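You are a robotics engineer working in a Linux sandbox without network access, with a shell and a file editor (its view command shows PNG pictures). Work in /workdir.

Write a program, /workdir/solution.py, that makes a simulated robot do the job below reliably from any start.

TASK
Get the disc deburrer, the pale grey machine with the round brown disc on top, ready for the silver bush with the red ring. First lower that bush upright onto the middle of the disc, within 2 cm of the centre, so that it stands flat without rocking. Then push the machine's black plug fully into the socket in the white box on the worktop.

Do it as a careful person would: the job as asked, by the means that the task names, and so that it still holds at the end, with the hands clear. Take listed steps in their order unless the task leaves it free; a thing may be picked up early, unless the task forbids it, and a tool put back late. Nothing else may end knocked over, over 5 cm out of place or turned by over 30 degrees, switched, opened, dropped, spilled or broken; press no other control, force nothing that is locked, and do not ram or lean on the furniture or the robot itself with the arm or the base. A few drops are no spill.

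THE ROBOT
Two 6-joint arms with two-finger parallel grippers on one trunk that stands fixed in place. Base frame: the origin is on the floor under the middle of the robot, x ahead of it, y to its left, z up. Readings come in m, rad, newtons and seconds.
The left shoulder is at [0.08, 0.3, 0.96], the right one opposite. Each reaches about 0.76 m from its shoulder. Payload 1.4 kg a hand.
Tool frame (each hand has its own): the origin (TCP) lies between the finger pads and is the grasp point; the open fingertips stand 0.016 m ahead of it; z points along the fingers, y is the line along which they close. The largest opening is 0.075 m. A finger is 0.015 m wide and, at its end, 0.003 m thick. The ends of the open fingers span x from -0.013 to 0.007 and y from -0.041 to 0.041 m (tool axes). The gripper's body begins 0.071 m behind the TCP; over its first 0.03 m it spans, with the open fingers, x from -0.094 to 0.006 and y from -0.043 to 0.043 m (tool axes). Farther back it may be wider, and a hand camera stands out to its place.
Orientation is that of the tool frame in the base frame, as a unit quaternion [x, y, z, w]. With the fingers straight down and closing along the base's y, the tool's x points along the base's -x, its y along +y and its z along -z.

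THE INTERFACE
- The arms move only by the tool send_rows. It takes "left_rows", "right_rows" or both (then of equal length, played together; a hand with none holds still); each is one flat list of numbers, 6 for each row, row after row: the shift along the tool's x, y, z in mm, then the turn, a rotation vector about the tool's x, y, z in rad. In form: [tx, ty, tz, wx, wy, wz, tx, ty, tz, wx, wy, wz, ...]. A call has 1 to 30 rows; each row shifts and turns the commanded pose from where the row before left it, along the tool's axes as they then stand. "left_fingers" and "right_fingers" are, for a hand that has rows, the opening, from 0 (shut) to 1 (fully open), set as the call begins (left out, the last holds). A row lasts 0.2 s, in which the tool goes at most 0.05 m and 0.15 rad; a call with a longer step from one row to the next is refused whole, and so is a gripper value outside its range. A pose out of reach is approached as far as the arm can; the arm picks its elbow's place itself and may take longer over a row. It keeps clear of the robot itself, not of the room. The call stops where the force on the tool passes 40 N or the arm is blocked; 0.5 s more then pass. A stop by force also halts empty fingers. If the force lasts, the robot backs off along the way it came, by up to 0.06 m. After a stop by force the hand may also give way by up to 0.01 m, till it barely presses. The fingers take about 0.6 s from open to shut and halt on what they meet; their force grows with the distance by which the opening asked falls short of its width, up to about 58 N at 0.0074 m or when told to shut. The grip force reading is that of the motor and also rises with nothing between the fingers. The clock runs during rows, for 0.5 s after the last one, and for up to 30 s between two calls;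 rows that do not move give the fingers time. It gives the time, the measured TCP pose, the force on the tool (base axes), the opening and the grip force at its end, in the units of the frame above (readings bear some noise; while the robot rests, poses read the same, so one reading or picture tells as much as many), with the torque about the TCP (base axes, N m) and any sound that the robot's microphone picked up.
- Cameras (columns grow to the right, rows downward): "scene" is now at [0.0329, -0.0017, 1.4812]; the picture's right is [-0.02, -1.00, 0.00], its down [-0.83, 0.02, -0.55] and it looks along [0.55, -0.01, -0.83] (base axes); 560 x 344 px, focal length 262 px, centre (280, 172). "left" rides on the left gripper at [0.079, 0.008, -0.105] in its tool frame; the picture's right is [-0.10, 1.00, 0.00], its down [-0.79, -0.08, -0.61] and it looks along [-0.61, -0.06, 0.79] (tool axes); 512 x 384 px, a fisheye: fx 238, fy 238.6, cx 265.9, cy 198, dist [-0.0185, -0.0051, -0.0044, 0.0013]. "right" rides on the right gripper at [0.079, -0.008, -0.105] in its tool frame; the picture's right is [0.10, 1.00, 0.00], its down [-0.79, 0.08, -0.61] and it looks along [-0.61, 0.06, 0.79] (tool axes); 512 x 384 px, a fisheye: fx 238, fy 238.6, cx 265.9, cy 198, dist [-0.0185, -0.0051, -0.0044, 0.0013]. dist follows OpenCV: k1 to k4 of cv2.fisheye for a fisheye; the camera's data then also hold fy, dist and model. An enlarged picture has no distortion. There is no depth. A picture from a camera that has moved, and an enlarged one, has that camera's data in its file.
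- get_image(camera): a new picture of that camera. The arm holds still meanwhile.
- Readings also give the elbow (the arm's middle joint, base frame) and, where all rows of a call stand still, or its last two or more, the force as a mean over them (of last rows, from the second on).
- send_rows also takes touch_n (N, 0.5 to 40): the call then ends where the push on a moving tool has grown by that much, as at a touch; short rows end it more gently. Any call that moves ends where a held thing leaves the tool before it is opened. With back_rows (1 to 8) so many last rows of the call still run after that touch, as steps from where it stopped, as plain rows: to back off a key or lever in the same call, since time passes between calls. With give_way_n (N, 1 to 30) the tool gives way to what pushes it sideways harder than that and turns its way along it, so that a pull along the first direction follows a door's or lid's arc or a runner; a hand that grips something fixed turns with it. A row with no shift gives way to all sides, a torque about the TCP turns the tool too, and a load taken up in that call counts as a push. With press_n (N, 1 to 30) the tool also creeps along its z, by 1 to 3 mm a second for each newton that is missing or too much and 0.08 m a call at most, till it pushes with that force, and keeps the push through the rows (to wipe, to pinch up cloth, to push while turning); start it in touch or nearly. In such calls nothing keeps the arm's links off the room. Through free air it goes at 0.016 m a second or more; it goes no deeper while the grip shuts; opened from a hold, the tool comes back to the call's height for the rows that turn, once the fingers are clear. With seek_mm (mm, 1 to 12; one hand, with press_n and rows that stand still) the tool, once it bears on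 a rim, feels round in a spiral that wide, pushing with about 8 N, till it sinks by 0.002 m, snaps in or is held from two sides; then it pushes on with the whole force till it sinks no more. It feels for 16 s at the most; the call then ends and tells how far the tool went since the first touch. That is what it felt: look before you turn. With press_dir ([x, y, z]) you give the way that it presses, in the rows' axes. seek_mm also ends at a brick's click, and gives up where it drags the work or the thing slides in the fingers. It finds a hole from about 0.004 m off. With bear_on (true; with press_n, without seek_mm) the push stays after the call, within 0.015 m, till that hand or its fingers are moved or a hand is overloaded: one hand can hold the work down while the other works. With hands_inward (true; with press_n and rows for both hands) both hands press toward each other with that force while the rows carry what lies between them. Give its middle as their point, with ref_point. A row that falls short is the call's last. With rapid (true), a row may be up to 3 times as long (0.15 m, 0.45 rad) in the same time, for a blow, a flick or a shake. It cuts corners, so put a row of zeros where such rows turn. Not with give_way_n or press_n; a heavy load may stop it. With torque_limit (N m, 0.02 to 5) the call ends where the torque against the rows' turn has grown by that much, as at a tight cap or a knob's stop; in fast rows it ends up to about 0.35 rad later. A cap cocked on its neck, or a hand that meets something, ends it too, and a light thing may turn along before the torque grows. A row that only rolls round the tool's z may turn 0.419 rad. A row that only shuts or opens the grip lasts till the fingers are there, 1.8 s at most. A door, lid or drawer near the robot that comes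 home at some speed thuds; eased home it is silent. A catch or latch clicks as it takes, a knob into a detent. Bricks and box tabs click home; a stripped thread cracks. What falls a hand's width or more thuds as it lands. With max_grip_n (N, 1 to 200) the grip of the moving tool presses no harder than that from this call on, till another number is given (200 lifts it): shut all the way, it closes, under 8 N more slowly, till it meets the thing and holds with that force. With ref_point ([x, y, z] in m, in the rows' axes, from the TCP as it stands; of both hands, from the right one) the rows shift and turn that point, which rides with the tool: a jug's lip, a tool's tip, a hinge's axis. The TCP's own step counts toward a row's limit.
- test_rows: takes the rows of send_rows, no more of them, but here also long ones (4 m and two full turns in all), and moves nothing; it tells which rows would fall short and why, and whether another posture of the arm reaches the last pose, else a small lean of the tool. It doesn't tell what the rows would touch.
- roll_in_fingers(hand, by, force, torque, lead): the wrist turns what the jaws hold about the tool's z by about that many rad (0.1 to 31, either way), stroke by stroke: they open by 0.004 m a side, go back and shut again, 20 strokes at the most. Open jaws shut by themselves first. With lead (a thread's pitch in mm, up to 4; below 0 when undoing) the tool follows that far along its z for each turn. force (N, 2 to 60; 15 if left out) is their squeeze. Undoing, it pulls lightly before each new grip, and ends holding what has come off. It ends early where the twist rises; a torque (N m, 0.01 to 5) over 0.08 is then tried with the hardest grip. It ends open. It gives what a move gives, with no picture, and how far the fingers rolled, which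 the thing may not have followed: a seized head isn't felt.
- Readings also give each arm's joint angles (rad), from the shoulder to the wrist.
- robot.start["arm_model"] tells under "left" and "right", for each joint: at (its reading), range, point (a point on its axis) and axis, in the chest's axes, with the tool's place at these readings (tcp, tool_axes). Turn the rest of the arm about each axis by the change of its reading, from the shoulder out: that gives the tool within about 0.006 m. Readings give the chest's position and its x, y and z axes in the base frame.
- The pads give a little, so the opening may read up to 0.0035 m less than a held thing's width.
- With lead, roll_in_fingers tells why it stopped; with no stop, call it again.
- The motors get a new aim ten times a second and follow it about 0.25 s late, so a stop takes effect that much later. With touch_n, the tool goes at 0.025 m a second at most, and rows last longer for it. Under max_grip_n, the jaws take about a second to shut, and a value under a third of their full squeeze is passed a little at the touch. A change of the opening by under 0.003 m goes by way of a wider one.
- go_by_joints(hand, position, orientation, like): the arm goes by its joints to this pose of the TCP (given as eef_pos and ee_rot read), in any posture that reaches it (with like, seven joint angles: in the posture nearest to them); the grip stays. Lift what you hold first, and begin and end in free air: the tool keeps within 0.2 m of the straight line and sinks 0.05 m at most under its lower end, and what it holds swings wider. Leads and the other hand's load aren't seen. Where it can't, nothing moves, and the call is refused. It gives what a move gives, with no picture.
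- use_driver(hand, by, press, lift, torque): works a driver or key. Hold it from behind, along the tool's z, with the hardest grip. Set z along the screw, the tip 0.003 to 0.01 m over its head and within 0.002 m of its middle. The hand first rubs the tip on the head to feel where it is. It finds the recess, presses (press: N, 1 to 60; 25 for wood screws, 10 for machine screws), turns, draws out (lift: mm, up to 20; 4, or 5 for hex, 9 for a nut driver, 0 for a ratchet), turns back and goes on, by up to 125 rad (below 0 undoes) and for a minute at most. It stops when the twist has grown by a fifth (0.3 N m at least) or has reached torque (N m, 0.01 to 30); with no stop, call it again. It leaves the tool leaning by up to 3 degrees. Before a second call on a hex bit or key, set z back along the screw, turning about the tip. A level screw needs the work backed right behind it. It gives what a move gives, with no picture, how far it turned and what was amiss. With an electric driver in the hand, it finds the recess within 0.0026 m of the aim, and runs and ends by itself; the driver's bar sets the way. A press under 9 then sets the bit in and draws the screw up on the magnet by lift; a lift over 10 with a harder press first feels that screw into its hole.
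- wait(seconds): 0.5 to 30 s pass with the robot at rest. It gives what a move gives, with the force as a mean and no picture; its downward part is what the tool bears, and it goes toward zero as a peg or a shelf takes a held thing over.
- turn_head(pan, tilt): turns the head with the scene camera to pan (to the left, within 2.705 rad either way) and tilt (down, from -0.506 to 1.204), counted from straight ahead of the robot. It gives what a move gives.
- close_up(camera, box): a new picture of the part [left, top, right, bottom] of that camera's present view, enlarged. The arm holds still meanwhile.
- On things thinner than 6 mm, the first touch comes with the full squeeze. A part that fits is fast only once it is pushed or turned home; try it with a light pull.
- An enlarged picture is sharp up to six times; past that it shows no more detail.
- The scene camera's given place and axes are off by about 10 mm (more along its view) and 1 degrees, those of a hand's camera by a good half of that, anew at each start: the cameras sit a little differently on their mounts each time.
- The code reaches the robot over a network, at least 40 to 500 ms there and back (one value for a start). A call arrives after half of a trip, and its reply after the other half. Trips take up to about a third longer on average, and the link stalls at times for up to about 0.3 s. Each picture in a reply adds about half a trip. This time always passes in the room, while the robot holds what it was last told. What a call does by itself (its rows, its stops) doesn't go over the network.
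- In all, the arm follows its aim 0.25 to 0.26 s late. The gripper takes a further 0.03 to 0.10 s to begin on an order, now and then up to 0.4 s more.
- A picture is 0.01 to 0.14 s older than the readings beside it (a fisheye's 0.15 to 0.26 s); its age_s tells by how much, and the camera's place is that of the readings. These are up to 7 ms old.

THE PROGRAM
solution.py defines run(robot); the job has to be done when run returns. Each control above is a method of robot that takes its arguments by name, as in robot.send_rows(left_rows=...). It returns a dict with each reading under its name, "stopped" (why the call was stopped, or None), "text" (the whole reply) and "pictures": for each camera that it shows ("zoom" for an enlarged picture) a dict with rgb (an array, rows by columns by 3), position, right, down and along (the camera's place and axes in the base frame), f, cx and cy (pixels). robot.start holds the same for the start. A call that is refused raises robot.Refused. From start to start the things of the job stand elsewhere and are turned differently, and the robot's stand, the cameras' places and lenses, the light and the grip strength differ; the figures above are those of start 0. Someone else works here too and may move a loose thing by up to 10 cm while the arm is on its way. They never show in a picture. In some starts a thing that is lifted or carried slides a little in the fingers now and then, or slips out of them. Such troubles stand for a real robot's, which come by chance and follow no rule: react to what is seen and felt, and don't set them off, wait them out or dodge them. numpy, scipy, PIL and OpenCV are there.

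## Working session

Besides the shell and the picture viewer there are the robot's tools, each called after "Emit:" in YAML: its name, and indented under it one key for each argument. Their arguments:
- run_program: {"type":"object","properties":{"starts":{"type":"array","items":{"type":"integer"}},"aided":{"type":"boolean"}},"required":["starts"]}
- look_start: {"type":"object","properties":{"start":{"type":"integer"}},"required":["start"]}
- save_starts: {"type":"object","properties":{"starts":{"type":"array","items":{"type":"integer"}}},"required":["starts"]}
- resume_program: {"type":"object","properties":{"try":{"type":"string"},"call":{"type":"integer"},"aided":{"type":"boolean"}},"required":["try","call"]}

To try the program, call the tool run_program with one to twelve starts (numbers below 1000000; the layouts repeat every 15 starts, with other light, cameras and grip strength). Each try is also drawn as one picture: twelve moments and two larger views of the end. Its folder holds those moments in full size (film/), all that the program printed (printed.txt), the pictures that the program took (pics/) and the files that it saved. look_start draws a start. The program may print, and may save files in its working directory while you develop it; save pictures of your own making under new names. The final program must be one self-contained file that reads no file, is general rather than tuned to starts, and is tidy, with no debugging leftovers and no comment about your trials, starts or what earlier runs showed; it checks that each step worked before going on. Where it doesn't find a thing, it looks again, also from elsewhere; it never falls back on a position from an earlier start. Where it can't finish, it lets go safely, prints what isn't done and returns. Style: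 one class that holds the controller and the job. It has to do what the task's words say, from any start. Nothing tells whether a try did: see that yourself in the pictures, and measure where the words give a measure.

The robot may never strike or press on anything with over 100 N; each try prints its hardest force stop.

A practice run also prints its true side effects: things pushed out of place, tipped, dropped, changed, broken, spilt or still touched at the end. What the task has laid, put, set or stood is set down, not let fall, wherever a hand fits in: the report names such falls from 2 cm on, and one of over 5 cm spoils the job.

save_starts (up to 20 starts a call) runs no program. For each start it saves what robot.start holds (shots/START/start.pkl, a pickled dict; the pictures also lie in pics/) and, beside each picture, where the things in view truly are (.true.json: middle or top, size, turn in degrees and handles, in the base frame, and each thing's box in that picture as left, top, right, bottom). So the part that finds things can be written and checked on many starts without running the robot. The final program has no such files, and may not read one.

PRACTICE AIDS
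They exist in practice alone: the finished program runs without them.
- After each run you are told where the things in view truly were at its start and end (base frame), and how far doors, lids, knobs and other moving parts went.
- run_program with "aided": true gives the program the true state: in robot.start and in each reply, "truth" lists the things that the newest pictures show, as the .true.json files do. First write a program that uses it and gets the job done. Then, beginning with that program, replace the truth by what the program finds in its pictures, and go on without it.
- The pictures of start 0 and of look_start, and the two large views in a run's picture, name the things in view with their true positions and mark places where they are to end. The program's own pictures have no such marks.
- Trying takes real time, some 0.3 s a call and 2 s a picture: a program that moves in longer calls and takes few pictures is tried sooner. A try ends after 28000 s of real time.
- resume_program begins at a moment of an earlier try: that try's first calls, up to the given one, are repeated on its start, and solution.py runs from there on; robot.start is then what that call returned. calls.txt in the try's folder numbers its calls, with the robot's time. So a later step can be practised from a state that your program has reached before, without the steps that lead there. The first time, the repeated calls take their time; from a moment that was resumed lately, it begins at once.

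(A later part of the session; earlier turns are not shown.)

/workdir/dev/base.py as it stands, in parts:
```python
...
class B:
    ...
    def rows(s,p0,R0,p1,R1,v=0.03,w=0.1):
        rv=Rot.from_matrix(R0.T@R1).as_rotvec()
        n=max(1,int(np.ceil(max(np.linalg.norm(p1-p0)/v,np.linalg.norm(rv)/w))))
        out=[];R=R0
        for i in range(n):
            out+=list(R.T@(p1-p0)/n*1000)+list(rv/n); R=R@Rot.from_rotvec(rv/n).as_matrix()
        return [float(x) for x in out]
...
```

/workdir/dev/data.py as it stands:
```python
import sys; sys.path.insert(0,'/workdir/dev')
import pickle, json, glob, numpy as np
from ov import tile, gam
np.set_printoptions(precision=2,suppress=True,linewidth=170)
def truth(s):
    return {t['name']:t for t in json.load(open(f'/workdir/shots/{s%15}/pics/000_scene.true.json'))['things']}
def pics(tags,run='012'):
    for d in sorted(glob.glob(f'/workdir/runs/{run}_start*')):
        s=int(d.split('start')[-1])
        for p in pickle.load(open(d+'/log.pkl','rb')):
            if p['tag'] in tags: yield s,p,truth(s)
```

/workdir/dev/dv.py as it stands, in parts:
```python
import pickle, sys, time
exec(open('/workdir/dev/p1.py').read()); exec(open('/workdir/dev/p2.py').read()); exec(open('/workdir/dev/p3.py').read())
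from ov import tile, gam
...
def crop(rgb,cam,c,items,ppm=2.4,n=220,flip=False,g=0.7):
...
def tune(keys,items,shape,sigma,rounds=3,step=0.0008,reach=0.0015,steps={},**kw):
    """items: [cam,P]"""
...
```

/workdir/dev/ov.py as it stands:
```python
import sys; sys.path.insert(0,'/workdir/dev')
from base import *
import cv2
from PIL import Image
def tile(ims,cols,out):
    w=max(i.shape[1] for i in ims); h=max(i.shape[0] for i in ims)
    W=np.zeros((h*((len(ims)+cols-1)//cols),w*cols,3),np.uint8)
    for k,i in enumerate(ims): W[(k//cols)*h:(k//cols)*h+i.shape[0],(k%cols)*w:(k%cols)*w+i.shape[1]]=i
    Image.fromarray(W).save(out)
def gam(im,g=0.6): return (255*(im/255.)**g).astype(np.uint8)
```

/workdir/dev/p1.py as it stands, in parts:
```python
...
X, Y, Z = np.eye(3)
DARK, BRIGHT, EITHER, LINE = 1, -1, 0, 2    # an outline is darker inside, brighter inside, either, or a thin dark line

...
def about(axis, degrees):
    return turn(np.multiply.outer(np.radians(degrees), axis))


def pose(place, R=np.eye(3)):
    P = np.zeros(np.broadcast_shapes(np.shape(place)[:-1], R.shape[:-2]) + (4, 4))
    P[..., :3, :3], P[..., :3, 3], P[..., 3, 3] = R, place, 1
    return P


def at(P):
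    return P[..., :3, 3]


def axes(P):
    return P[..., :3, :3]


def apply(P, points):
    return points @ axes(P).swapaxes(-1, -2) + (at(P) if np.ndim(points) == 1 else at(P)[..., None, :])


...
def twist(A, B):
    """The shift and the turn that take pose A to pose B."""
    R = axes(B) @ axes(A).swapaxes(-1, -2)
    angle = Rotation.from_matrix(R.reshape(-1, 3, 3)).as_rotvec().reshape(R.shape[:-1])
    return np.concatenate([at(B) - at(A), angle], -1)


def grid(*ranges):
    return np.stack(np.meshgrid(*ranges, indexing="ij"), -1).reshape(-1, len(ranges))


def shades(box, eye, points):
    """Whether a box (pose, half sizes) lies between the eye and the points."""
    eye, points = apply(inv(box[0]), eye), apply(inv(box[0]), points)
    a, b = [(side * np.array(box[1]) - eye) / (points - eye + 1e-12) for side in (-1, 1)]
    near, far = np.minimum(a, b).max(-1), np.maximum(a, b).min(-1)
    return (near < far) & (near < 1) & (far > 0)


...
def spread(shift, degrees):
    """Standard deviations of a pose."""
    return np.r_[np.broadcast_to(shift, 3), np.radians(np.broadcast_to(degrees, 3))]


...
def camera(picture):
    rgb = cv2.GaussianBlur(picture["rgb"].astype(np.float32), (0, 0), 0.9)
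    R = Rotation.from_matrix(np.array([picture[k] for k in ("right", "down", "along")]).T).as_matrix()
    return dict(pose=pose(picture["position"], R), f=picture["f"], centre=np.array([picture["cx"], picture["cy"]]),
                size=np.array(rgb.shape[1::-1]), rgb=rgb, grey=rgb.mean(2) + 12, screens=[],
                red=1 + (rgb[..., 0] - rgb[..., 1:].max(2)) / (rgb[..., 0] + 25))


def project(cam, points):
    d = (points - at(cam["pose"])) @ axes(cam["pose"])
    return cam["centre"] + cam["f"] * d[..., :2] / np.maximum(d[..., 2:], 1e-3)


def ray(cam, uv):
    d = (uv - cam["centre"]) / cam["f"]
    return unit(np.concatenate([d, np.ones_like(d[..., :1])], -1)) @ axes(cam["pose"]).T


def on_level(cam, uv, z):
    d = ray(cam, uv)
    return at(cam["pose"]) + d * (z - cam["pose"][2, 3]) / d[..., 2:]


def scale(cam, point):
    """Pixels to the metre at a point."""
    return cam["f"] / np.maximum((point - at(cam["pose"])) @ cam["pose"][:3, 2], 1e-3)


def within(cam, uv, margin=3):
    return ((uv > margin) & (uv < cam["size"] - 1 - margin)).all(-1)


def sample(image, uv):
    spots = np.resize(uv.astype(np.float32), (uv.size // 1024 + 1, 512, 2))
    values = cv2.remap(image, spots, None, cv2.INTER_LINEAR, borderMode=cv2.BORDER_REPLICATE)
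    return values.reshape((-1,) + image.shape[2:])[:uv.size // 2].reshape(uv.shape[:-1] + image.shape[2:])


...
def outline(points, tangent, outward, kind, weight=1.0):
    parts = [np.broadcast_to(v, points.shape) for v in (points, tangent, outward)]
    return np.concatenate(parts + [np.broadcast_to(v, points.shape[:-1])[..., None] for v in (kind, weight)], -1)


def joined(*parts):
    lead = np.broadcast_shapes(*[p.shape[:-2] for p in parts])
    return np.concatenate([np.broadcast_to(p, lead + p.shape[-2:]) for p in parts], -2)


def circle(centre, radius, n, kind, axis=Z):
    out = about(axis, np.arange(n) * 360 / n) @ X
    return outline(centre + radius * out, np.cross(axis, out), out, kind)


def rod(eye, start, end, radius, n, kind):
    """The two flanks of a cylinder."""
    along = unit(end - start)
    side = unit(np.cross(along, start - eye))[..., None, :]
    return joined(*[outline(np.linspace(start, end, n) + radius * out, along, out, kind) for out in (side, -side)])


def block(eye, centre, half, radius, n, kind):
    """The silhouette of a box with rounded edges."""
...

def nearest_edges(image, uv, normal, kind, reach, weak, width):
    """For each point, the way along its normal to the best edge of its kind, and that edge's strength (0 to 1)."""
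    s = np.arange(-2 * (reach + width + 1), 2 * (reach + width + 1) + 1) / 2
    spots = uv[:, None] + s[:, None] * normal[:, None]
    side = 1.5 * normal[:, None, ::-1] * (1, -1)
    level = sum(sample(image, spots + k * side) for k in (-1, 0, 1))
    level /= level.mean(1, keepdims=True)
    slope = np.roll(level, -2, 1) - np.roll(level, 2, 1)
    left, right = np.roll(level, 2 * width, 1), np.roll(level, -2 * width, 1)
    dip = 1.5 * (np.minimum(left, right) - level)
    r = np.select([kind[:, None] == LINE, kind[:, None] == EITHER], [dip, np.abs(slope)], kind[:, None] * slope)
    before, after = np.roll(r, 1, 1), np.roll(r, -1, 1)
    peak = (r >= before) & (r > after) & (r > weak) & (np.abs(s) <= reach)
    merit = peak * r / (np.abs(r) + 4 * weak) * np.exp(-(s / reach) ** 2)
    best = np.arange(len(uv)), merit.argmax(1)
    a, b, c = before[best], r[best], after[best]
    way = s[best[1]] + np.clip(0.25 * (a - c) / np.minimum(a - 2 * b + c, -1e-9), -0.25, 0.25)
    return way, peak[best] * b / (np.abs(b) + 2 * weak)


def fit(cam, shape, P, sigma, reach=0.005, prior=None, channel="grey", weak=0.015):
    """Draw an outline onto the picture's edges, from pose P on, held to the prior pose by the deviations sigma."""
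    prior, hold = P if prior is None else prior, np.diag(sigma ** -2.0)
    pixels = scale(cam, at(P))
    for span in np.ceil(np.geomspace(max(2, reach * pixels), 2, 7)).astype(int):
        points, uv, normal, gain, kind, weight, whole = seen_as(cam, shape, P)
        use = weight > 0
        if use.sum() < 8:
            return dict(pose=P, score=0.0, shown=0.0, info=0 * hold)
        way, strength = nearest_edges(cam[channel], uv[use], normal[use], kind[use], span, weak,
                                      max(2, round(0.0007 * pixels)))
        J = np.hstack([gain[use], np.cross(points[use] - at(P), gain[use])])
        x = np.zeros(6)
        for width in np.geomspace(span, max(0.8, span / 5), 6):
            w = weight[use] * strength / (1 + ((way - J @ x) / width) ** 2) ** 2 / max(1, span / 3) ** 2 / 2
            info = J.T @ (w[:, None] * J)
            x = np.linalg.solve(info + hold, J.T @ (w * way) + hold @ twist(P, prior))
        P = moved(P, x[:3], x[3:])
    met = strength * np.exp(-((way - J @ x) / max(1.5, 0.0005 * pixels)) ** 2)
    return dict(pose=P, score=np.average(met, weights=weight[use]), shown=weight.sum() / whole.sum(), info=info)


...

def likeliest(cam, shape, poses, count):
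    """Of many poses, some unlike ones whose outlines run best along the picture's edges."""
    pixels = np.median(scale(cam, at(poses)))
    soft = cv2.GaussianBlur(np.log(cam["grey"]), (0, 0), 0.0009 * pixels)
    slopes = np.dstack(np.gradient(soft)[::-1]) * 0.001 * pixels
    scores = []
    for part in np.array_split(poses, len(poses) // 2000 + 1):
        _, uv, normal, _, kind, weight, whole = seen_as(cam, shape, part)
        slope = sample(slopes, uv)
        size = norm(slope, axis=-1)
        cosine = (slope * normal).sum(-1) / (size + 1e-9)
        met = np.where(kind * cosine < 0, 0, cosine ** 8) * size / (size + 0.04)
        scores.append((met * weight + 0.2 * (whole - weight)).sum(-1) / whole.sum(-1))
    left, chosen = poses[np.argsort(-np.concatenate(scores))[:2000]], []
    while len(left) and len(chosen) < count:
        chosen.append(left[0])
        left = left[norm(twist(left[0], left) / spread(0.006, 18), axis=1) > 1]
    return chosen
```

View /workdir/dev/t.png

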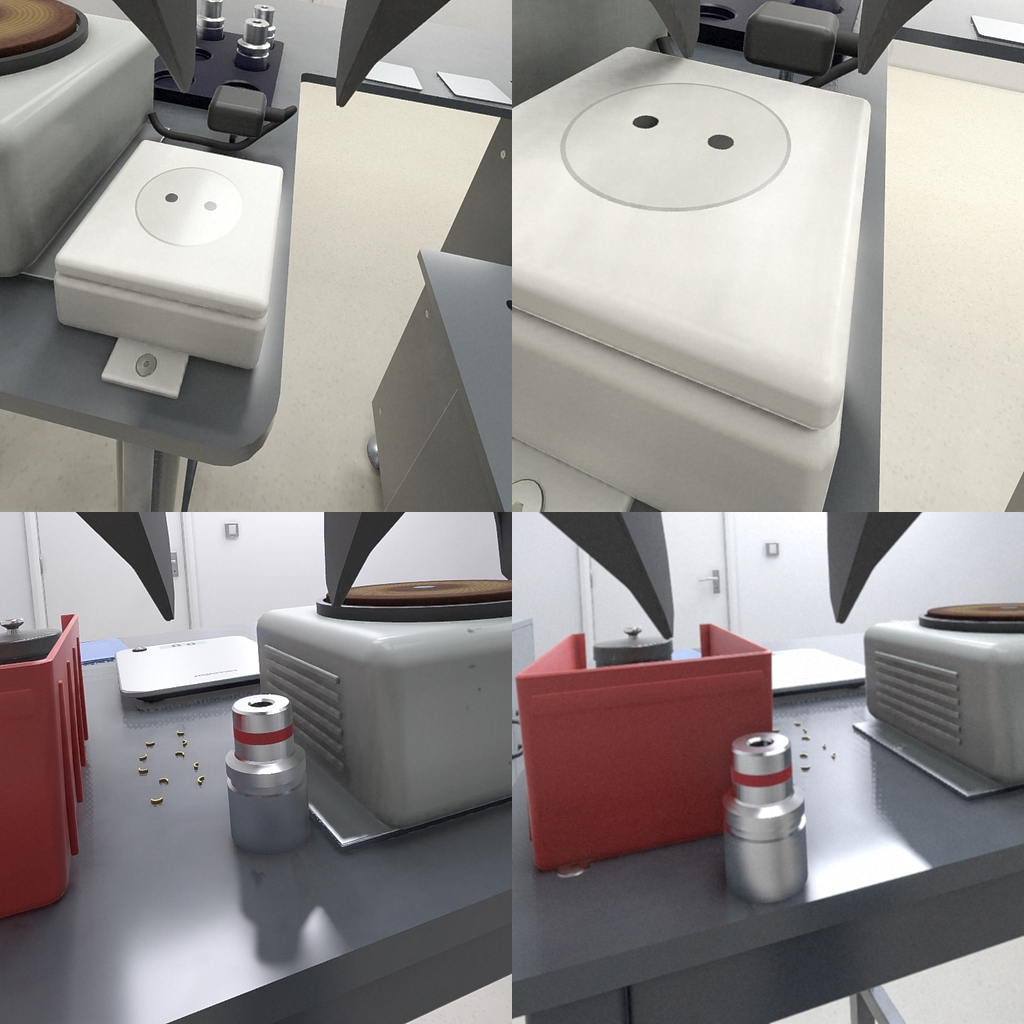

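```bash
cd /workdir/dev; python3 - <<'E'
s=open('p1.py').read()
s=s.replace("""DARK, BRIGHT, EITHER, LINE = 1, -1, 0, 2    # an outline is darker inside, brighter inside, either, or a thin dark line""",
"""DARK, BRIGHT, EITHER, LINE, RED = 1, -1, 0, 2, 3    # what an outline's inside is like; LINE is a thin dark line""")
s=s.replace("""size=np.array(rgb.shape[1::-1]), rgb=rgb, grey=rgb.mean(2) + 12, screens=[],
                red=1 + (rgb[..., 0] - rgb[..., 1:].max(2)) / (rgb[..., 0] + 25))""",
"""size=np.array(rgb.shape[1::-1]), rgb=rgb, grey=rgb.mean(2) + 12, screens=[],
                red=(rgb[..., 0] - rgb[..., 1:].max(2)) / (rgb[..., 0] + 25))""")
s=s.replace("def nearest_edges(image, uv, normal, kind, reach, weak, width):","def nearest_edges(cam, uv, normal, kind, reach, width, weak=0.015):")
s=s.replace("""    level = sum(sample(image, spots + k * side) for k in (-1, 0, 1))
    level /= level.mean(1, keepdims=True)
""","""    grey, red = [sum(sample(cam[key], spots + k * side) for k in (-1, 0, 1)) / 3 for key in ("grey", "red")]
    level = np.where(kind[:, None] == RED, -red, grey / grey.mean(1, keepdims=True))
""")
s=s.replace("[dip, np.abs(slope)], kind[:, None] * slope)","[dip, np.abs(slope)], np.sign(kind)[:, None] * slope)")
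s=s.replace("""def fit(cam, shape, P, sigma, reach=0.005, prior=None, channel="grey", weak=0.015):""","""def fit(cam, shape, P, sigma, reach=0.005, prior=None):""")
s=s.replace("""nearest_edges(cam[channel], uv[use], normal[use], kind[use], span, weak,
                                      max(2, round(0.0007 * pixels)))""","""nearest_edges(cam, uv[use], normal[use], kind[use], span, max(2, round(0.0007 * pixels)))""")
open('p1.py','w').write(s)
E
cat > p2.py <<'E'


# ---------------------------------------------------------------- the things (sizes in m)
G = dict(px=0.0177, py=0.0197, pz=0.012, pr=0.0056, ta=0.5, sr=0.0053, sl=0.033, sz=0.0018, s0=0.022,
         dr=0.06, hx=0.0062, gr=0.067, gz=-0.006, gb=-0.012, mx=0.0775, my=0.088, mt=-0.012, mr=0.012, mc=0.0,
         bn=0.0125, bb=0.0175, bh=0.057, bs=0.032, bo=0.0045, r0=0.0445, r1=0.0495, bt=0.012)


def blobs(mask):
    """The pixels of each connected patch, the largest first."""
    count, labels, stats, _ = cv2.connectedComponentsWithStats(mask.astype(np.uint8))
    for k in sorted(range(1, count), key=lambda k: -stats[k, 4])[:8]:
        yield np.argwhere(labels == k)[:, ::-1].astype(float)


def facing(rows, eye):
    """Of a circle round an upright cylinder, the half toward the eye."""
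    front = ((eye[..., None, :] - rows[..., :3]) * rows[..., 6:9]).sum(-1) > 0.25 * norm(eye[..., None, :2], axis=-1)
    return outline(rows[..., :3] + 0 * eye[..., None, :], rows[..., 3:6], rows[..., 6:9], rows[..., 9], front * rows[..., 10])


def machine_outline(eye):
    """Origin: the middle of the disc's top."""
    case = block(eye, (G['mt'] - 0.04) * Z + G['mc'] * X, (G['mx'], G['my'], 0.04), G['mr'], 30, EITHER)
    case[..., 10] *= (case[..., 2] > -0.075) & ~shades((pose(-0.006 * Z), (0.064, 0.064, 0.006)), eye, case[..., :3])
    return joined(case, circle(0 * Z, G['dr'], 48, EITHER), circle(0 * Z, G['hx'], 12, BRIGHT),
                  facing(circle(G['gb'] * Z, G['gr'], 64, DARK), eye))


def find_discs(cam):
    """Where the middle of a round, level, brown disc may be."""
    r, g, b = np.moveaxis(cam["rgb"] / np.percentile(cam["rgb"], 90, (0, 1)), 2, 0)
    brown = (r - b > 0.13 * (r + 0.1)) & (g > 0.53 * r) & (g > 0.93 * b) & (r < 0.85)
    for pixels in blobs(cv2.morphologyEx(brown.astype(np.uint8), cv2.MORPH_OPEN, np.ones((3, 3)))):
        rim = cv2.convexHull(pixels.astype(np.float32))[:, 0]
        if len(rim) > 7 and (ray(cam, rim)[:, 2] < -0.1).all():
            eye = at(cam["pose"])
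            flat = on_level(cam, rim, eye[2] - 1)[:, :2].astype(np.float32)
            middle, radius = cv2.minEnclosingCircle(flat)
            if cv2.contourArea(flat) > 0.75 * np.pi * radius ** 2:
                place = eye + (np.r_[middle, eye[2] - 1] - eye) * G['dr'] / radius
                if 0.6 < place[2] < 1.25:
                    yield place


def find_machine(cam, expected, sigma, span=0.04):
    """The machine, from the white nut in the middle of its disc, within span of where it is expected."""
    pixels, eye = scale(cam, at(expected)), at(cam["pose"])
    brown = (cam["rgb"][..., 0] - cam["rgb"][..., 2]) / (cam["rgb"][..., 0] + 25)
    nut = cv2.GaussianBlur(brown, (0, 0), 0.012 * pixels) - cv2.GaussianBlur(brown, (0, 0), 0.002 * pixels)
    nut *= cv2.GaussianBlur(cam["grey"], (0, 0), 0.002 * pixels) > cv2.GaussianBlur(cam["grey"], (0, 0), 0.012 * pixels)
    spots = peaks(nut, 0.01 * pixels, 0.03)
    spots = spots[norm(spots - project(cam, at(expected)), axis=1) < span * pixels][:4]
    places = eye + ray(cam, spots)[:, None] * (norm(at(expected) - eye) + np.linspace(-span, span, 9))[:, None]
    tilts = about(cam["pose"][:3, 0], np.array([-1.5, -0.75, 0, 0.75, 1.5]) * np.degrees(sigma[3]))
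    turns = about(Z, np.array([-1.5, -0.75, 0, 0.75, 1.5]) * np.degrees(sigma[5]))
    poses = pose(places.reshape(-1, 1, 1, 3), tilts[:, None] @ turns @ axes(expected)).reshape(-1, 4, 4)
    guesses = [expected] + (likeliest(cam, machine_outline, poses, 4, 0.002) if len(poses) else [])
    return max((fit(cam, machine_outline, P, sigma, 0.006, expected) for P in guesses), key=merit)


def peaks(image, apart, least):
    """The pixels where an image has a local maximum, the highest first."""
    spots = np.argwhere((image == cv2.dilate(image, np.ones((int(apart) | 1,) * 2))) & (image > least))
    return spots[np.argsort(-image[tuple(spots.T)]), ::-1].astype(float)


def socket_outline(eye):
    """Origin: the middle of the plate's top; the holes lie along y."""
    rim = block(eye, -0.005 * Z, (0.042, 0.042, 0.005), 0.003, 24, EITHER)
    rim[..., 10] *= (rim[..., 2] > -0.004) & (np.abs(rim[..., 5]) < 0.5)
    holes = [circle(side * 0.0095 * Y, 0.0028, 16, DARK) for side in (1, -1)]
    return joined(rim, circle(0 * Z, 0.02485, 48, LINE), *holes)


def find_socket(cam, expected, sigma, span=0.05):
    """The socket, from a pair of dark spots on a light ground, within span of where it is expected."""
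    pixels, eye, grey = scale(cam, at(expected)), at(cam["pose"]), np.log(cam["grey"])
    disc = cv2.getStructuringElement(cv2.MORPH_ELLIPSE, (int(0.011 * pixels) | 1,) * 2)
    ground = cv2.morphologyEx(grey, cv2.MORPH_CLOSE, disc)
    dark = cv2.GaussianBlur(ground - grey, (0, 0), 0.001 * pixels) * (ground > np.percentile(grey, 98) - 0.6)
    spots = peaks(dark, 0.005 * pixels, 0.03)
    spots = spots[norm(spots - project(cam, at(expected)), axis=1) < (span + 0.01) * pixels][:150]
    rays, poses = ray(cam, spots), []
    for tilt in about(cam["pose"][:3, 0], np.array([-1.5, -0.75, 0, 0.75, 1.5]) * np.degrees(sigma[3])):
        R = tilt @ axes(expected)
        flat = rays / np.maximum(-rays @ R[:, 2:], 0.02)
        a, b = np.triu_indices(len(flat), 1)
        line = (flat[a] - flat[b]) @ R
        places = eye + (flat[a] + flat[b]) / 2 * 0.019 / norm(line, axis=1, keepdims=True)
        angles = (np.degrees(np.arctan2(line[:, 1], line[:, 0])) % 180) - 90
        off = places - at(expected)
        near = (norm(off, axis=1) < span) & (np.abs(off[:, 2]) < 0.06) & (np.abs(angles) < 3 * np.degrees(sigma[5]) + 5)
        poses += list(pose(places[near], R @ about(Z, angles[near])))
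    guesses = [expected] + (likeliest(cam, socket_outline, np.array(poses), 4) if poses else [])
    return max((fit(cam, socket_outline, P, sigma, 0.004, expected) for P in guesses), key=merit)


def bush_outline(eye):
    """Origin: the middle of the foot."""
    bands = [facing(circle(h * Z, G['bn'], 32, RED), eye) for h in (G['r0'], G['r1'])]
    bands[0][..., 6:9], bands[1][..., 6:9] = -Z, Z
    top = joined(circle(G['bh'] * Z, G['bo'], 12, DARK), circle(G['bh'] * Z, G['bt'], 24, EITHER))
    top = outline(top[:, :3] + 0 * eye[..., None, :], top[:, 3:6], top[:, 6:9], top[:, 9],
                  eye[..., 2:] - G['bh'] > 0.15 * norm(eye, axis=-1, keepdims=True))
    return joined(rod(eye, 0.002 * Z, G['bs'] * Z, G['bb'], 12, EITHER), rod(eye, 0.04 * Z, 0.055 * Z, G['bn'], 8, EITHER),
                  facing(circle(0.0005 * Z, G['bb'], 32, EITHER), eye), top, *bands)


def find_bush(cam, poses, sigma):
    """The likeliest of these poses of the bush: red on its ring, and neither above nor below it."""
    toward = apply(inv(poses), at(cam["pose"]))
    around = about(Z, np.degrees(np.arctan2(toward[:, 1:2], toward[:, :1])) + (-45, -20, 0, 20, 45)) @ X * G['bn']
    below, ring, above = [project(cam, apply(poses, around + h * Z)) for h in (0.041, 0.047, 0.053)]
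    red = sample(cam["red"], ring)
    band = np.minimum(red - sample(cam["red"], below), red - sample(cam["red"], above)).mean(1) * within(cam, ring).all(1)
    poses = poses[band > max(0.06, 0.5 * band.max())]
    guesses = likeliest(cam, bush_outline, poses, 4) if len(poses) else []
    return max((fit(cam, bush_outline, P, sigma, 0.004) for P in guesses), key=merit, default=NOTHING)


def find_bin(cam, table, R, height=0.09):
    """A box, turned like R, round the largest red thing on the worktop."""
    for pixels in blobs(cam["red"] > 0.3):
        ends = [on_level(cam, pixels, z) @ R for z in (table, table + height)]
        low, high = np.max([e.min(0) for e in ends], 0)[:2], np.min([e.max(0) for e in ends], 0)[:2]
        if (high - low > 0.05).all():
            return [(pose(np.r_[(R @ np.r_[low + high, 0])[:2] / 2, table + height / 2], R), np.r_[high - low, height] / 2)]
    return []


def plug_body(eye, n=5):
    half = np.array([G['px'], G['py'], G['pz']]); inner = half - G['pr']
    parts = [block(eye, 0 * Z, half, G['pr'], n, EITHER)]
    for side, along in ((X, Y), (-X, Y), (Y, X), (-Y, X)):
        middle = inner * (side + Z) + G['pr'] * (np.sin(G['ta']) * side + np.cos(G['ta']) * Z)
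        shown = ((eye - middle) @ side > 0.25 * norm(eye, axis=-1)) & (eye[..., 2] - middle[2] > 0.15 * norm(eye, axis=-1))
        points = np.linspace(middle - inner * along, middle + inner * along, n) + 0 * eye[..., None, :]
        parts.append(outline(points, along, side - Z, BRIGHT, 0.6 * shown[..., None]))
    return joined(*parts)


def plug_stub(eye):
    stub = rod(eye, -G['s0'] * Y + G['sz'] * Z, -G['sl'] * Y + G['sz'] * Z, G['sr'], 7, EITHER)
    stub[..., 10] *= ~shades((np.eye(4), (G['px'], G['py'], G['pz'])), eye[..., None, :], stub[..., :3])
    return stub


def plug_outline(eye):
    body = plug_body(eye, 16)
    body[..., 10] *= ~shades((pose(-0.028 * Y + G['sz'] * Z), (0.005, 0.009, 0.005)), eye[..., None, :], body[..., :3])
    return joined(body, plug_stub(eye))


def find_plug(cam, places, white):
    ring = 0.011 * about(Z, np.arange(8) * 45) @ X
    uv = project(cam, places[:, None] + ring + 0.012 * Z)
    top = sample(cam["rgb"], uv) / white
    level = top.mean(-1)
    like = (level > 0.18) & (level < 0.6) & (np.ptp(top, axis=-1) < 0.16 * level) & within(cam, uv)
    like &= np.abs(np.log(level / np.median(level, 1, keepdims=True) + 1e-9)) < 0.12
    places = places[like.sum(1) >= 6]
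    if not len(places):
        return [NOTHING], 0
    poses = pose(places[:, None], about(Z, np.arange(0, 180, 10))).reshape(-1, 4, 4)
    sigma = spread((0.005, 0.005, 0.0012), (3, 3, 10))
    fits = [fit(cam, plug_outline, P @ pose(0 * Z, about(Z, a)), sigma, 0.003) for P in likeliest(cam, plug_body, poses, 5) for a in (0, 90, 180, 270)]
    return sorted(fits, key=merit, reverse=True), len(places)
E
python3 - <<'E'
s=open('/workdir/dev/p1.py').read()
s=s.replace('''def likeliest(cam, shape, poses, count):''','''def likeliest(cam, shape, poses, count, blur=0.0009):''').replace("(0, 0), 0.0009 * pixels)","(0, 0), blur * pixels)").replace("* 0.001 * pixels","* blur * pixels")
s=s.replace("np.where(kind * cosine < 0, 0,","np.where((np.abs(kind) == 1) & (kind * cosine < 0), 0,")
s=s.replace("""            return dict(pose=P, score=0.0, shown=0.0, info=0 * hold)""","""            return NOTHING""")
s=s.replace("LINE is a thin dark line\n","LINE is a thin dark line\nNOTHING = dict(pose=None, score=0.0, shown=0.0)\n")
open('/workdir/dev/p1.py','w').write(s)
E
cat > t_all.py <<'E'
exec(open('/workdir/dev/dv.py').read())
import glob
for s in range(15):
    r=pickle.load(open(f'../shots/{s}/start.pkl','rb')); cam=camera(r['pictures']['scene']); T=truth(s)
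    print(s,[np.round((d-T['abrasive disc']['centre'])*1000).tolist() for d in find_discs(cam)])
for s,p,T in pics(['all']):
    cam=camera(p); D=list(find_discs(cam)); 
    t=time.time(); f=find_socket(cam,pose(D[0]-0.058*Z),spread((0.3,0.3,0.03),(1.5,1.5,30)),0.3)
    B=find_bin(cam,f['pose'][2,3]-0.039,np.eye(3))
    print(s,[np.round((d-T['abrasive disc']['centre'])*1000).tolist() for d in D],'%.1fs %.2f'%(time.time()-t,f['score']),(at(f['pose'])-T['socket']['centre'])*1000,(at(B[0][0])-T['reject bin']['centre'])*1000,B[0][1]*1000)
for s,p,T in pics(['plug','rlook','rpre']):
    cam=camera(p); S=pose(np.r_[T['socket']['centre'][:2],0.909])
    t=time.time(); f=find_socket(cam,S,spread(0.03,1.5 if p['tag']=='plug' else 5),0.07)
    print(s,p['tag'],'%.1fs %.2f %.2f'%(time.time()-t,f['score'],f['shown']),twist(S,f['pose'])*[1000,1000,1000,57.3,57.3,57.3])
E
python3 t_all.py
```

```text
0 [[4.0, 21.0, 16.0]]
1 [[10.0, -1.0, 1.0]]
2 [[7.0, -13.0, 8.0]]
3 [[4.0, -19.0, 6.0]]
4 [[4.0, 6.0, 17.0]]
5 [[5.0, 6.0, -3.0]]
6 [[-8.0, -3.0, -5.0]]
7 [[-3.0, 6.0, 7.0]]
8 [[-13.0, 13.0, 23.0]]
9 [[-3.0, -7.0, -13.0]]
10 [[16.0, 6.0, -10.0]]
11 [[-14.0, 6.0, 1.0]]
12 [[-6.0, 1.0, 1.0]]
13 [[10.0, -8.0, -26.0]]
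14 [[2.0, 20.0, -14.0]]
15 [[5.0, -1.0, 17.0]] 0.2s 0.54 [ 9.48 -0.91 23.89] [ 7.79 -2.51 12.89] [92.31 58.2  45.  ]
16 [[13.0, -5.0, -6.0]] 0.1s 0.51 [ 8.86 -4.41  6.28] [11.94 -1.4  -4.72] [92.89 58.6  45.  ]
17 [[8.0, -28.0, -15.0]] 0.1s 0.55 [ -2.79 -29.53   1.83] [  6.16 -24.19  -9.17] [92.06 59.27 45.  ]
20 [[-5.0, 11.0, -11.0]] 0.1s 0.53 [-0.82 10.73 -7.96] [  5.88  18.87 -18.96] [94.81 59.99 45.  ]
21 [[5.0, -3.0, -15.0]] 0.1s 0.54 [-0.64 -4.36  0.64] [ -2.53  -3.18 -10.36] [91.46 58.42 45.  ]
23 [[-7.0, -13.0, 9.0]] 0.1s 0.58 [ -7.11 -11.83  19.92] [ -7.48 -12.99   8.92] [91.7  57.62 45.  ]
24 [[5.0, -5.0, -4.0]] 0.2s 0.67 [13.48 -9.77 -0.77] [  3.59  -1.6  -11.77] [97.12 60.12 45.  ]
26 [[4.0, -10.0, -10.0]] 0.2s 0.52 [ -4.49 -10.17   6.46] [ 0.11 -7.84 -4.54] [90.75 57.9  45.  ]
28 [[-10.0, -4.0, 17.0]] 0.2s 0.52 [-6.05 -3.73 20.37] [0.77 1.1  9.37] [94.48 59.2  45.  ]
29 [[24.0, 5.0, -3.0]] 0.2s 0.68 [35.65  5.61 -7.82] [ 40.96  13.76 -18.82] [95.26 60.39 45.  ]
15 plug 0.1s 0.86 1.00 [13.56 -2.57  7.78 -0.71 -0.31 -0.04]
15 rlook 0.2s 0.80 1.00 [ 1.59 -1.64 -4.1   0.4   0.76  0.92]
15 rpre 0.2s 0.80 0.83 [ 3.38 -2.83 -3.58  0.26  0.7   1.03]
16 plug 0.1s 0.83 1.00 [11.78 -5.52 -8.22  0.2   0.72  0.11]
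16 rlook 0.2s 0.77 0.97 [-10.36   8.07  15.71   2.06  -1.22   1.57]
16 rpre 0.2s 0.84 0.87 [-9.05 -0.55  7.76  1.74 -1.57  1.45]
17 plug 0.1s 0.80 1.00 [ -3.27 -29.76  -9.35  -0.16   0.58  -0.83]
17 rlook 0.2s 0.73 1.00 [ 6.25  8.51 10.79  1.17 -1.14 -1.2 ]
17 rpre 0.3s 0.84 0.64 [ 3.75  7.92 12.03  1.23 -0.88 -1.29]
20 plug 0.1s 0.81 1.00 [ -2.12  10.55 -18.09   0.86   1.08   0.21]
20 rlook 0.2s 0.71 1.00 [13.03 -1.33 -6.91 -2.14 -1.14  0.74]
20 rpre 0.2s 0.91 0.91 [13.98  0.12 -5.83 -2.17 -1.14 -0.09]
21 plug 0.1s 0.82 1.00 [  1.87  -5.56 -13.74  -0.54   0.73   0.18]
21 rlook 0.1s 0.66 1.00 [-7.54 -3.86 -1.68  1.81  0.79  1.07]
21 rpre 0.2s 0.77 0.55 [ -2.99 -10.59  -1.52   1.97   0.88   1.33]
23 plug 0.1s 0.85 1.00 [ -1.61 -14.52   1.37  -0.19  -0.46   0.09]
23 rlook 0.2s 0.75 1.00 [19.82  6.76  7.63  1.62 -4.07 -0.49]
23 rpre 0.2s 0.83 0.91 [16.73  5.07  7.13  1.62 -4.   -0.73]
24 plug 0.1s 0.82 1.00 [ 6.64 -7.19 -5.   -0.63  0.56  0.48]
24 rlook 0.2s 0.75 1.00 [-7.05 -5.12  5.4  -2.42 -0.77  1.2 ]
24 rpre 0.2s 0.85 0.55 [-7.49 -3.71  4.46 -2.43 -0.71  1.18]
26 plug 0.1s 0.76 1.00 [ -4.18 -10.8   -5.45  -0.25   0.34  -0.4 ]
26 rlook 0.1s 0.74 1.00 [ 7.8   2.88  4.9  -1.06 -1.23  1.71]
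26 rpre 0.3s 0.78 0.62 [ 9.94  3.66  7.76 -0.92 -1.78  1.62]
28 plug 0.1s 0.83 1.00 [-5.73 -4.33  8.52  0.23  0.2  -0.3 ]
28 rlook 0.2s 0.77 1.00 [26.4   7.25 41.13  4.93 -8.46 -2.5 ]
28 rpre 0.2s 0.40 0.59 [33.94 21.42 -9.99  4.28  5.84 -3.11]
29 plug 0.1s 0.86 1.00 [ 34.44   5.36 -18.18   0.54  -0.58   0.18]
29 rlook 0.1s 0.74 1.00 [ 3.7   5.84 12.27  3.23 -2.03 -0.98]
29 rpre 0.2s 0.91 0.65 [ 3.36 -0.06 11.18  3.1  -2.3  -0.79]
```

```bash
cd /workdir/dev; cat > t_mach.py <<'E'
exec(open('/workdir/dev/dv.py').read())
its=[];meta=[]
for s,p,T in pics(['all','llook','lpre','rlook']):
    if p['tag']=='lpre': continue
    cam=camera(p); D=pose(np.r_[T['abrasive disc']['centre'][:2],0.967])
    if p['tag']=='all':
        f=find_socket(cam,pose(np.r_[T['socket']['centre'][:2],0.909]),spread(0.03,1.5),0.07)
        cam['pose']=pose(np.r_[T['socket']['centre'][:2],0.909])@inv(f['pose'])@cam['pose']
        its.append([cam,D,D]); meta.append((s,p))
    if p['tag']=='rlook' and s in (15,20,28):
        f=find_socket(cam,pose(np.r_[T['socket']['centre'][:2],0.909]),spread(0.03,5),0.07)
        cam['pose']=pose(np.r_[T['socket']['centre'][:2],0.909])@inv(f['pose'])@cam['pose']
        its.append([cam,D,D]); meta.append((s,p))
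ims=[crop(p['rgb'],it[0],at(it[1])-0.03*Z,[(machine_outline,it[1],(0,255,0))],ppm=2.0 if p['tag']=='all' else 1.6,n=450,flip=p['tag']!='all') for it,(s,p) in zip(its,meta)]
tile([ims[i] for i in (0,2,1,5)],2,'t.png')
E
python3 t_mach.py
```

```text
(no output)
```

View /workdir/dev/t.png

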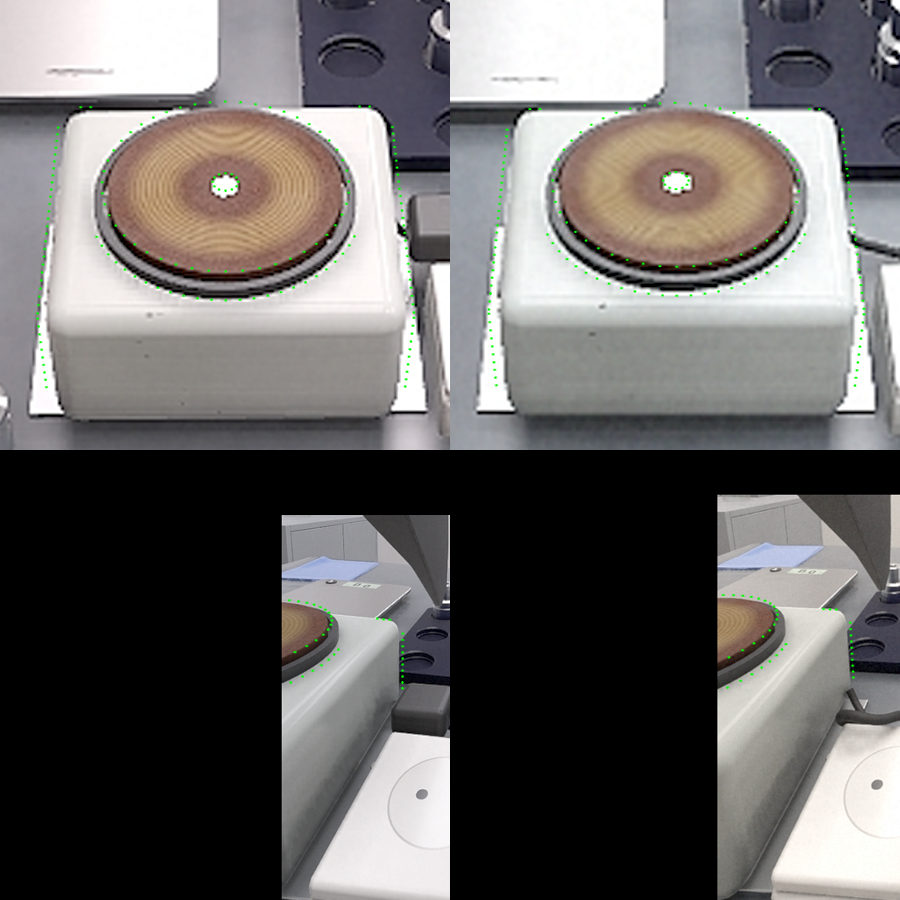

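```bash
cd /workdir/dev; cat >> t_mach.py <<'E'
G.update(my=0.085,mx=0.075,dr=0.0585,gb=-0.011,gr=0.0655)
tune(['my','mx','mt','mr','dr','gr','gb','hx'],its,machine_outline,spread((0.0005,0.0005,0.002),0.3),step=0.001,reach=0.002,rounds=3)
print(np.mean([twist(it[2],it[1]) for it in its],0)*1000)
its2=[];meta2=[]
for s,p,T in pics(['llook']):
    cam=camera(p); D=pose(np.r_[T['abrasive disc']['centre'][:2],0.967])
    f=find_machine(cam,D,spread(0.02,4),0.04)
    print(s,'%.2f %.2f'%(f['score'],f['shown']),twist(D,f['pose'])*[1000,1000,1000,57.3,57.3,57.3])
    its2.append([cam,f['pose'],D]); meta2.append((s,p))
ims=[crop(p['rgb'],it[0],at(it[1])-0.03*Z+0.03*Y,[(machine_outline,it[1],(0,255,0))],ppm=1.6,n=330,flip=p['tag']!='all') for it,(s,p) in zip(its[:2]+its2,meta[:2]+meta2)]
tile(ims,4,'t.png')
E
python3 t_mach.py
```

```text
0.768 {'my': 85.0, 'mx': 78.0, 'mt': -12.0, 'mr': 12.0, 'dr': 58.5, 'gr': 64.5, 'gb': -11.0, 'hx': 6.2}
0.779 {'my': 84.5, 'mx': 79.0, 'mt': -11.5, 'mr': 12.0, 'dr': 58.0, 'gr': 64.5, 'gb': -11.0, 'hx': 6.7}
0.780 {'my': 84.5, 'mx': 79.0, 'mt': -11.5, 'mr': 12.0, 'dr': 58.0, 'gr': 64.25, 'gb': -11.0, 'hx': 6.7}
[-0.09  0.13 -1.32 -0.14 -0.69 -0.62]Traceback (most recent call last):
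  File "/workdir/dev/t_mach.py", line 22, in <module>
    f=find_machine(cam,D,spread(0.02,4),0.04)
  File "<string>", line 58, in find_machine
  File "<string>", line 227, in likeliest
  File "<string>", line 162, in seen_as
  File "<string>", line 25, in machine_outline
  File "<string>", line 65, in shades
ValueError: operands could not be broadcast together with shapes (900,280,3) (900,3) 
```

View /workdir/dev/t.png

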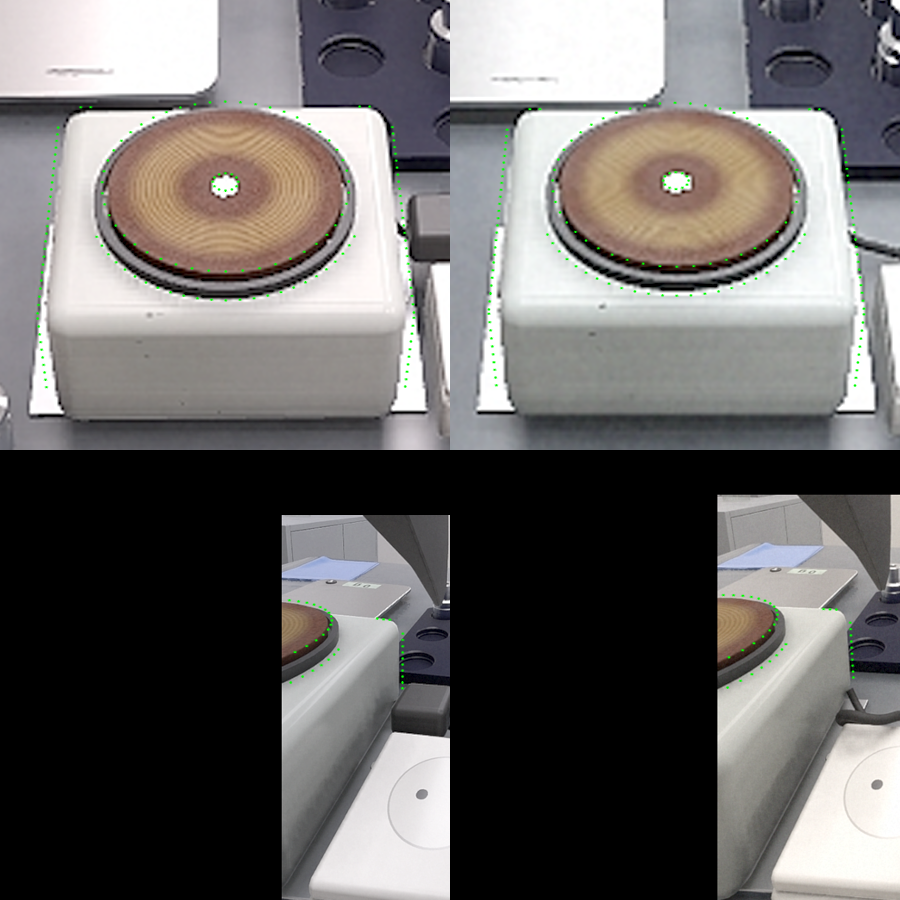

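```bash
cd /workdir/dev; python3 - <<'E'
s=open('p1.py').read()
s=s.replace("eye, points = apply(inv(box[0]), eye), apply(inv(box[0]), points)","eye, points = apply(inv(box[0]), eye[..., None, :]), apply(inv(box[0]), points)")
open('p1.py','w').write(s)
s=open('p2.py').read()
s=s.replace("eye[..., None, :], stub[..., :3])","eye, stub[..., :3])").replace("eye[..., None, :], body[..., :3])","eye, body[..., :3])")
s=s.replace("dr=0.06, hx=0.0062, gr=0.067, gz=-0.006, gb=-0.012, mx=0.0775, my=0.088, mt=-0.012","dr=0.058, hx=0.0067, gr=0.0643, gz=-0.006, gb=-0.011, mx=0.0795, my=0.0847, mt=-0.0112")
open('p2.py','w').write(s)
E
cat > t_bush.py <<'E'
exec(open('/workdir/dev/dv.py').read())
N='red-ringed short bush'
def items():
    for s,p,T in pics(['llook','lpre']):
        U=[t for t in p['r']['truth'] if t['name']==N]; U=U[0] if U else T[N]
        yield s,p,camera(p),pose(np.r_[U['centre'][:2],0.87]),True
    for s in range(1,13):
        o=pickle.load(open(f'../runs/004_start{s}/out.pkl','rb')); p=o[N]; p['tag']='scene'
        yield s,p,camera(p),pose(np.r_[truth(s)[N]['centre'][:2],0.87]),False
def run(show):
  its=[];ims=[]
  for s,p,cam,U,hand in items():
    t=time.time()
    if hand: poses=pose(at(U)+grid(np.arange(-.04,.04,.004),np.arange(-.03,.03,.002),np.arange(-.03,.03,.002)))
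    else: poses=pose(at(U)+grid(np.arange(-.06,.06,.002),np.arange(-.06,.06,.002),[0]))
    f=find_bush(cam,poses,spread(0.01,4) if hand else spread((0.01,0.01,0.01),1))
    if f['pose'] is None: print(s,p['tag'],'none'); continue
    if show: print(s,p['tag'],'%.1fs %.2f %.2f'%(time.time()-t,f['score'],f['shown']),twist(U,f['pose'])*[1000,1000,1000,57.3,57.3,57.3])
    its.append([cam,f['pose'],f['pose']])
    ims.append(crop(p['rgb'],cam,at(f['pose'])+0.03*Z,[(bush_outline,f['pose'],(0,255,0))],ppm=3.2,n=240,flip=hand,g=0.9))
  tile(ims[:10]+ims[-10:],5,'t.png'); return its
its=run(False)
tune(['r0','r1','bh','bn','bt','bo','bs'],its,bush_outline,spread(0.01,4),step=0.0006,reach=0.0015,rounds=3)
run(True)
E
python3 t_bush.py
```

```text
0.717 {'r0': 44.5, 'r1': 49.5, 'bh': 57.0, 'bn': 13.1, 'bt': 12.6, 'bo': 4.5, 'bs': 32.6}
0.719 {'r0': 44.8, 'r1': 49.5, 'bh': 57.0, 'bn': 13.1, 'bt': 12.9, 'bo': 4.5, 'bs': 32.6}
0.728 {'r0': 44.65, 'r1': 49.5, 'bh': 57.0, 'bn': 12.95, 'bt': 12.75, 'bo': 4.65, 'bs': 32.45}
15 llook 0.1s 0.76 1.00 [-3.15  1.38  1.79  0.74 -2.72  0.01]
15 lpre 0.1s 0.76 1.00 [-4.4   0.28  1.5   1.05 -1.93  0.39]
16 llook 0.1s 0.70 1.00 [-5.26 -0.43 -2.63 -1.33 -1.34  0.08]
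16 lpre 0.1s 0.69 1.00 [-5.2   0.69 -1.48 -1.21 -1.26  0.44]
17 llook 0.1s 0.74 1.00 [14.9  -7.8  14.57 -0.9  -3.32 -0.29]
17 lpre 0.1s 0.79 1.00 [14.1  -7.41 13.83 -0.75 -2.6  -0.19]
20 llook 0.1s 0.78 1.00 [-7.06  0.77  7.51 -1.55 -2.33 -0.5 ]
20 lpre 0.1s 0.76 1.00 [-7.89  2.36  6.47 -1.24 -1.19  0.16]
21 llook 0.1s 0.74 1.00 [  6.03   4.47 -14.58  -0.38  -0.43  -0.07]
21 lpre 0.1s 0.71 1.00 [  6.07   4.77 -14.2   -0.34  -0.17  -0.03]
23 llook 0.1s 0.73 1.00 [  6.85 -18.5   23.71  -4.28  -6.01  -0.36]
23 lpre 0.1s 0.64 1.00 [  2.89 -15.32  22.21  -3.45  -2.79   0.  ]
24 llook 0.1s 0.75 1.00 [ 7.35  1.49 -3.14  1.42 -1.08  0.16]
24 lpre 0.1s 0.74 1.00 [ 7.42  0.45 -3.39  1.7  -0.67  0.2 ]
26 llook 0.1s 0.71 1.00 [11.12  2.37 -2.65  0.88 -1.64  0.37]
26 lpre 0.1s 0.78 1.00 [-0.66 18.14 -4.16  1.35  0.09  0.08]
28 llook 0.1s 0.71 1.00 [ 12.8  -11.67  16.15   0.28  -4.27  -0.02]
28 lpre 0.1s 0.75 1.00 [ 11.31 -13.02  15.24   0.52  -3.31   0.27]
29 llook 0.1s 0.78 1.00 [  8.     2.37 -11.07   1.48   0.9    0.02]
29 lpre 0.1s 0.77 1.00 [  5.36   3.65 -13.71   1.61   1.71  -0.18]
1 scene 0.0s 0.71 1.00 [ 8.42  0.69  5.94  0.6  -0.16 -0.  ]
2 scene 0.0s 0.66 1.00 [  3.33 -15.36  -1.14  -0.55  -0.84  -0.01]
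3 scene 0.0s 0.71 1.00 [  3.95 -18.77  -0.87  -0.04  -1.     0.  ]
4 scene 0.0s 0.66 1.00 [10.86  4.23  2.24 -0.16 -0.58 -0.  ]
5 scene 0.0s 0.73 1.00 [-5.22  4.57  0.31  0.05 -0.59 -0.  ]
6 scene 0.0s 0.70 1.00 [-17.23  -9.72  -6.77  -0.65  -0.59  -0.  ]
7 scene 0.0s 0.69 1.00 [-11.55   4.55   4.3   -0.13  -0.6   -0.  ]
8 scene 0.0s 0.63 1.00 [-1.77 20.13  5.11  0.49 -0.13 -0.01]
9 scene 0.0s 0.72 1.00 [-16.7   -7.25  -1.74  -0.06  -0.37   0.  ]
10 scene 0.0s 0.72 1.00 [ 6.49  5.51 -4.25 -0.17 -0.87 -0.  ]
11 scene 0.0s 0.80 1.00 [-14.86   5.49   4.61   1.05  -0.07   0.01]
12 scene 0.0s 0.71 1.00 [-4.88 -0.68 -3.34  0.16 -0.72 -0.  ]
```

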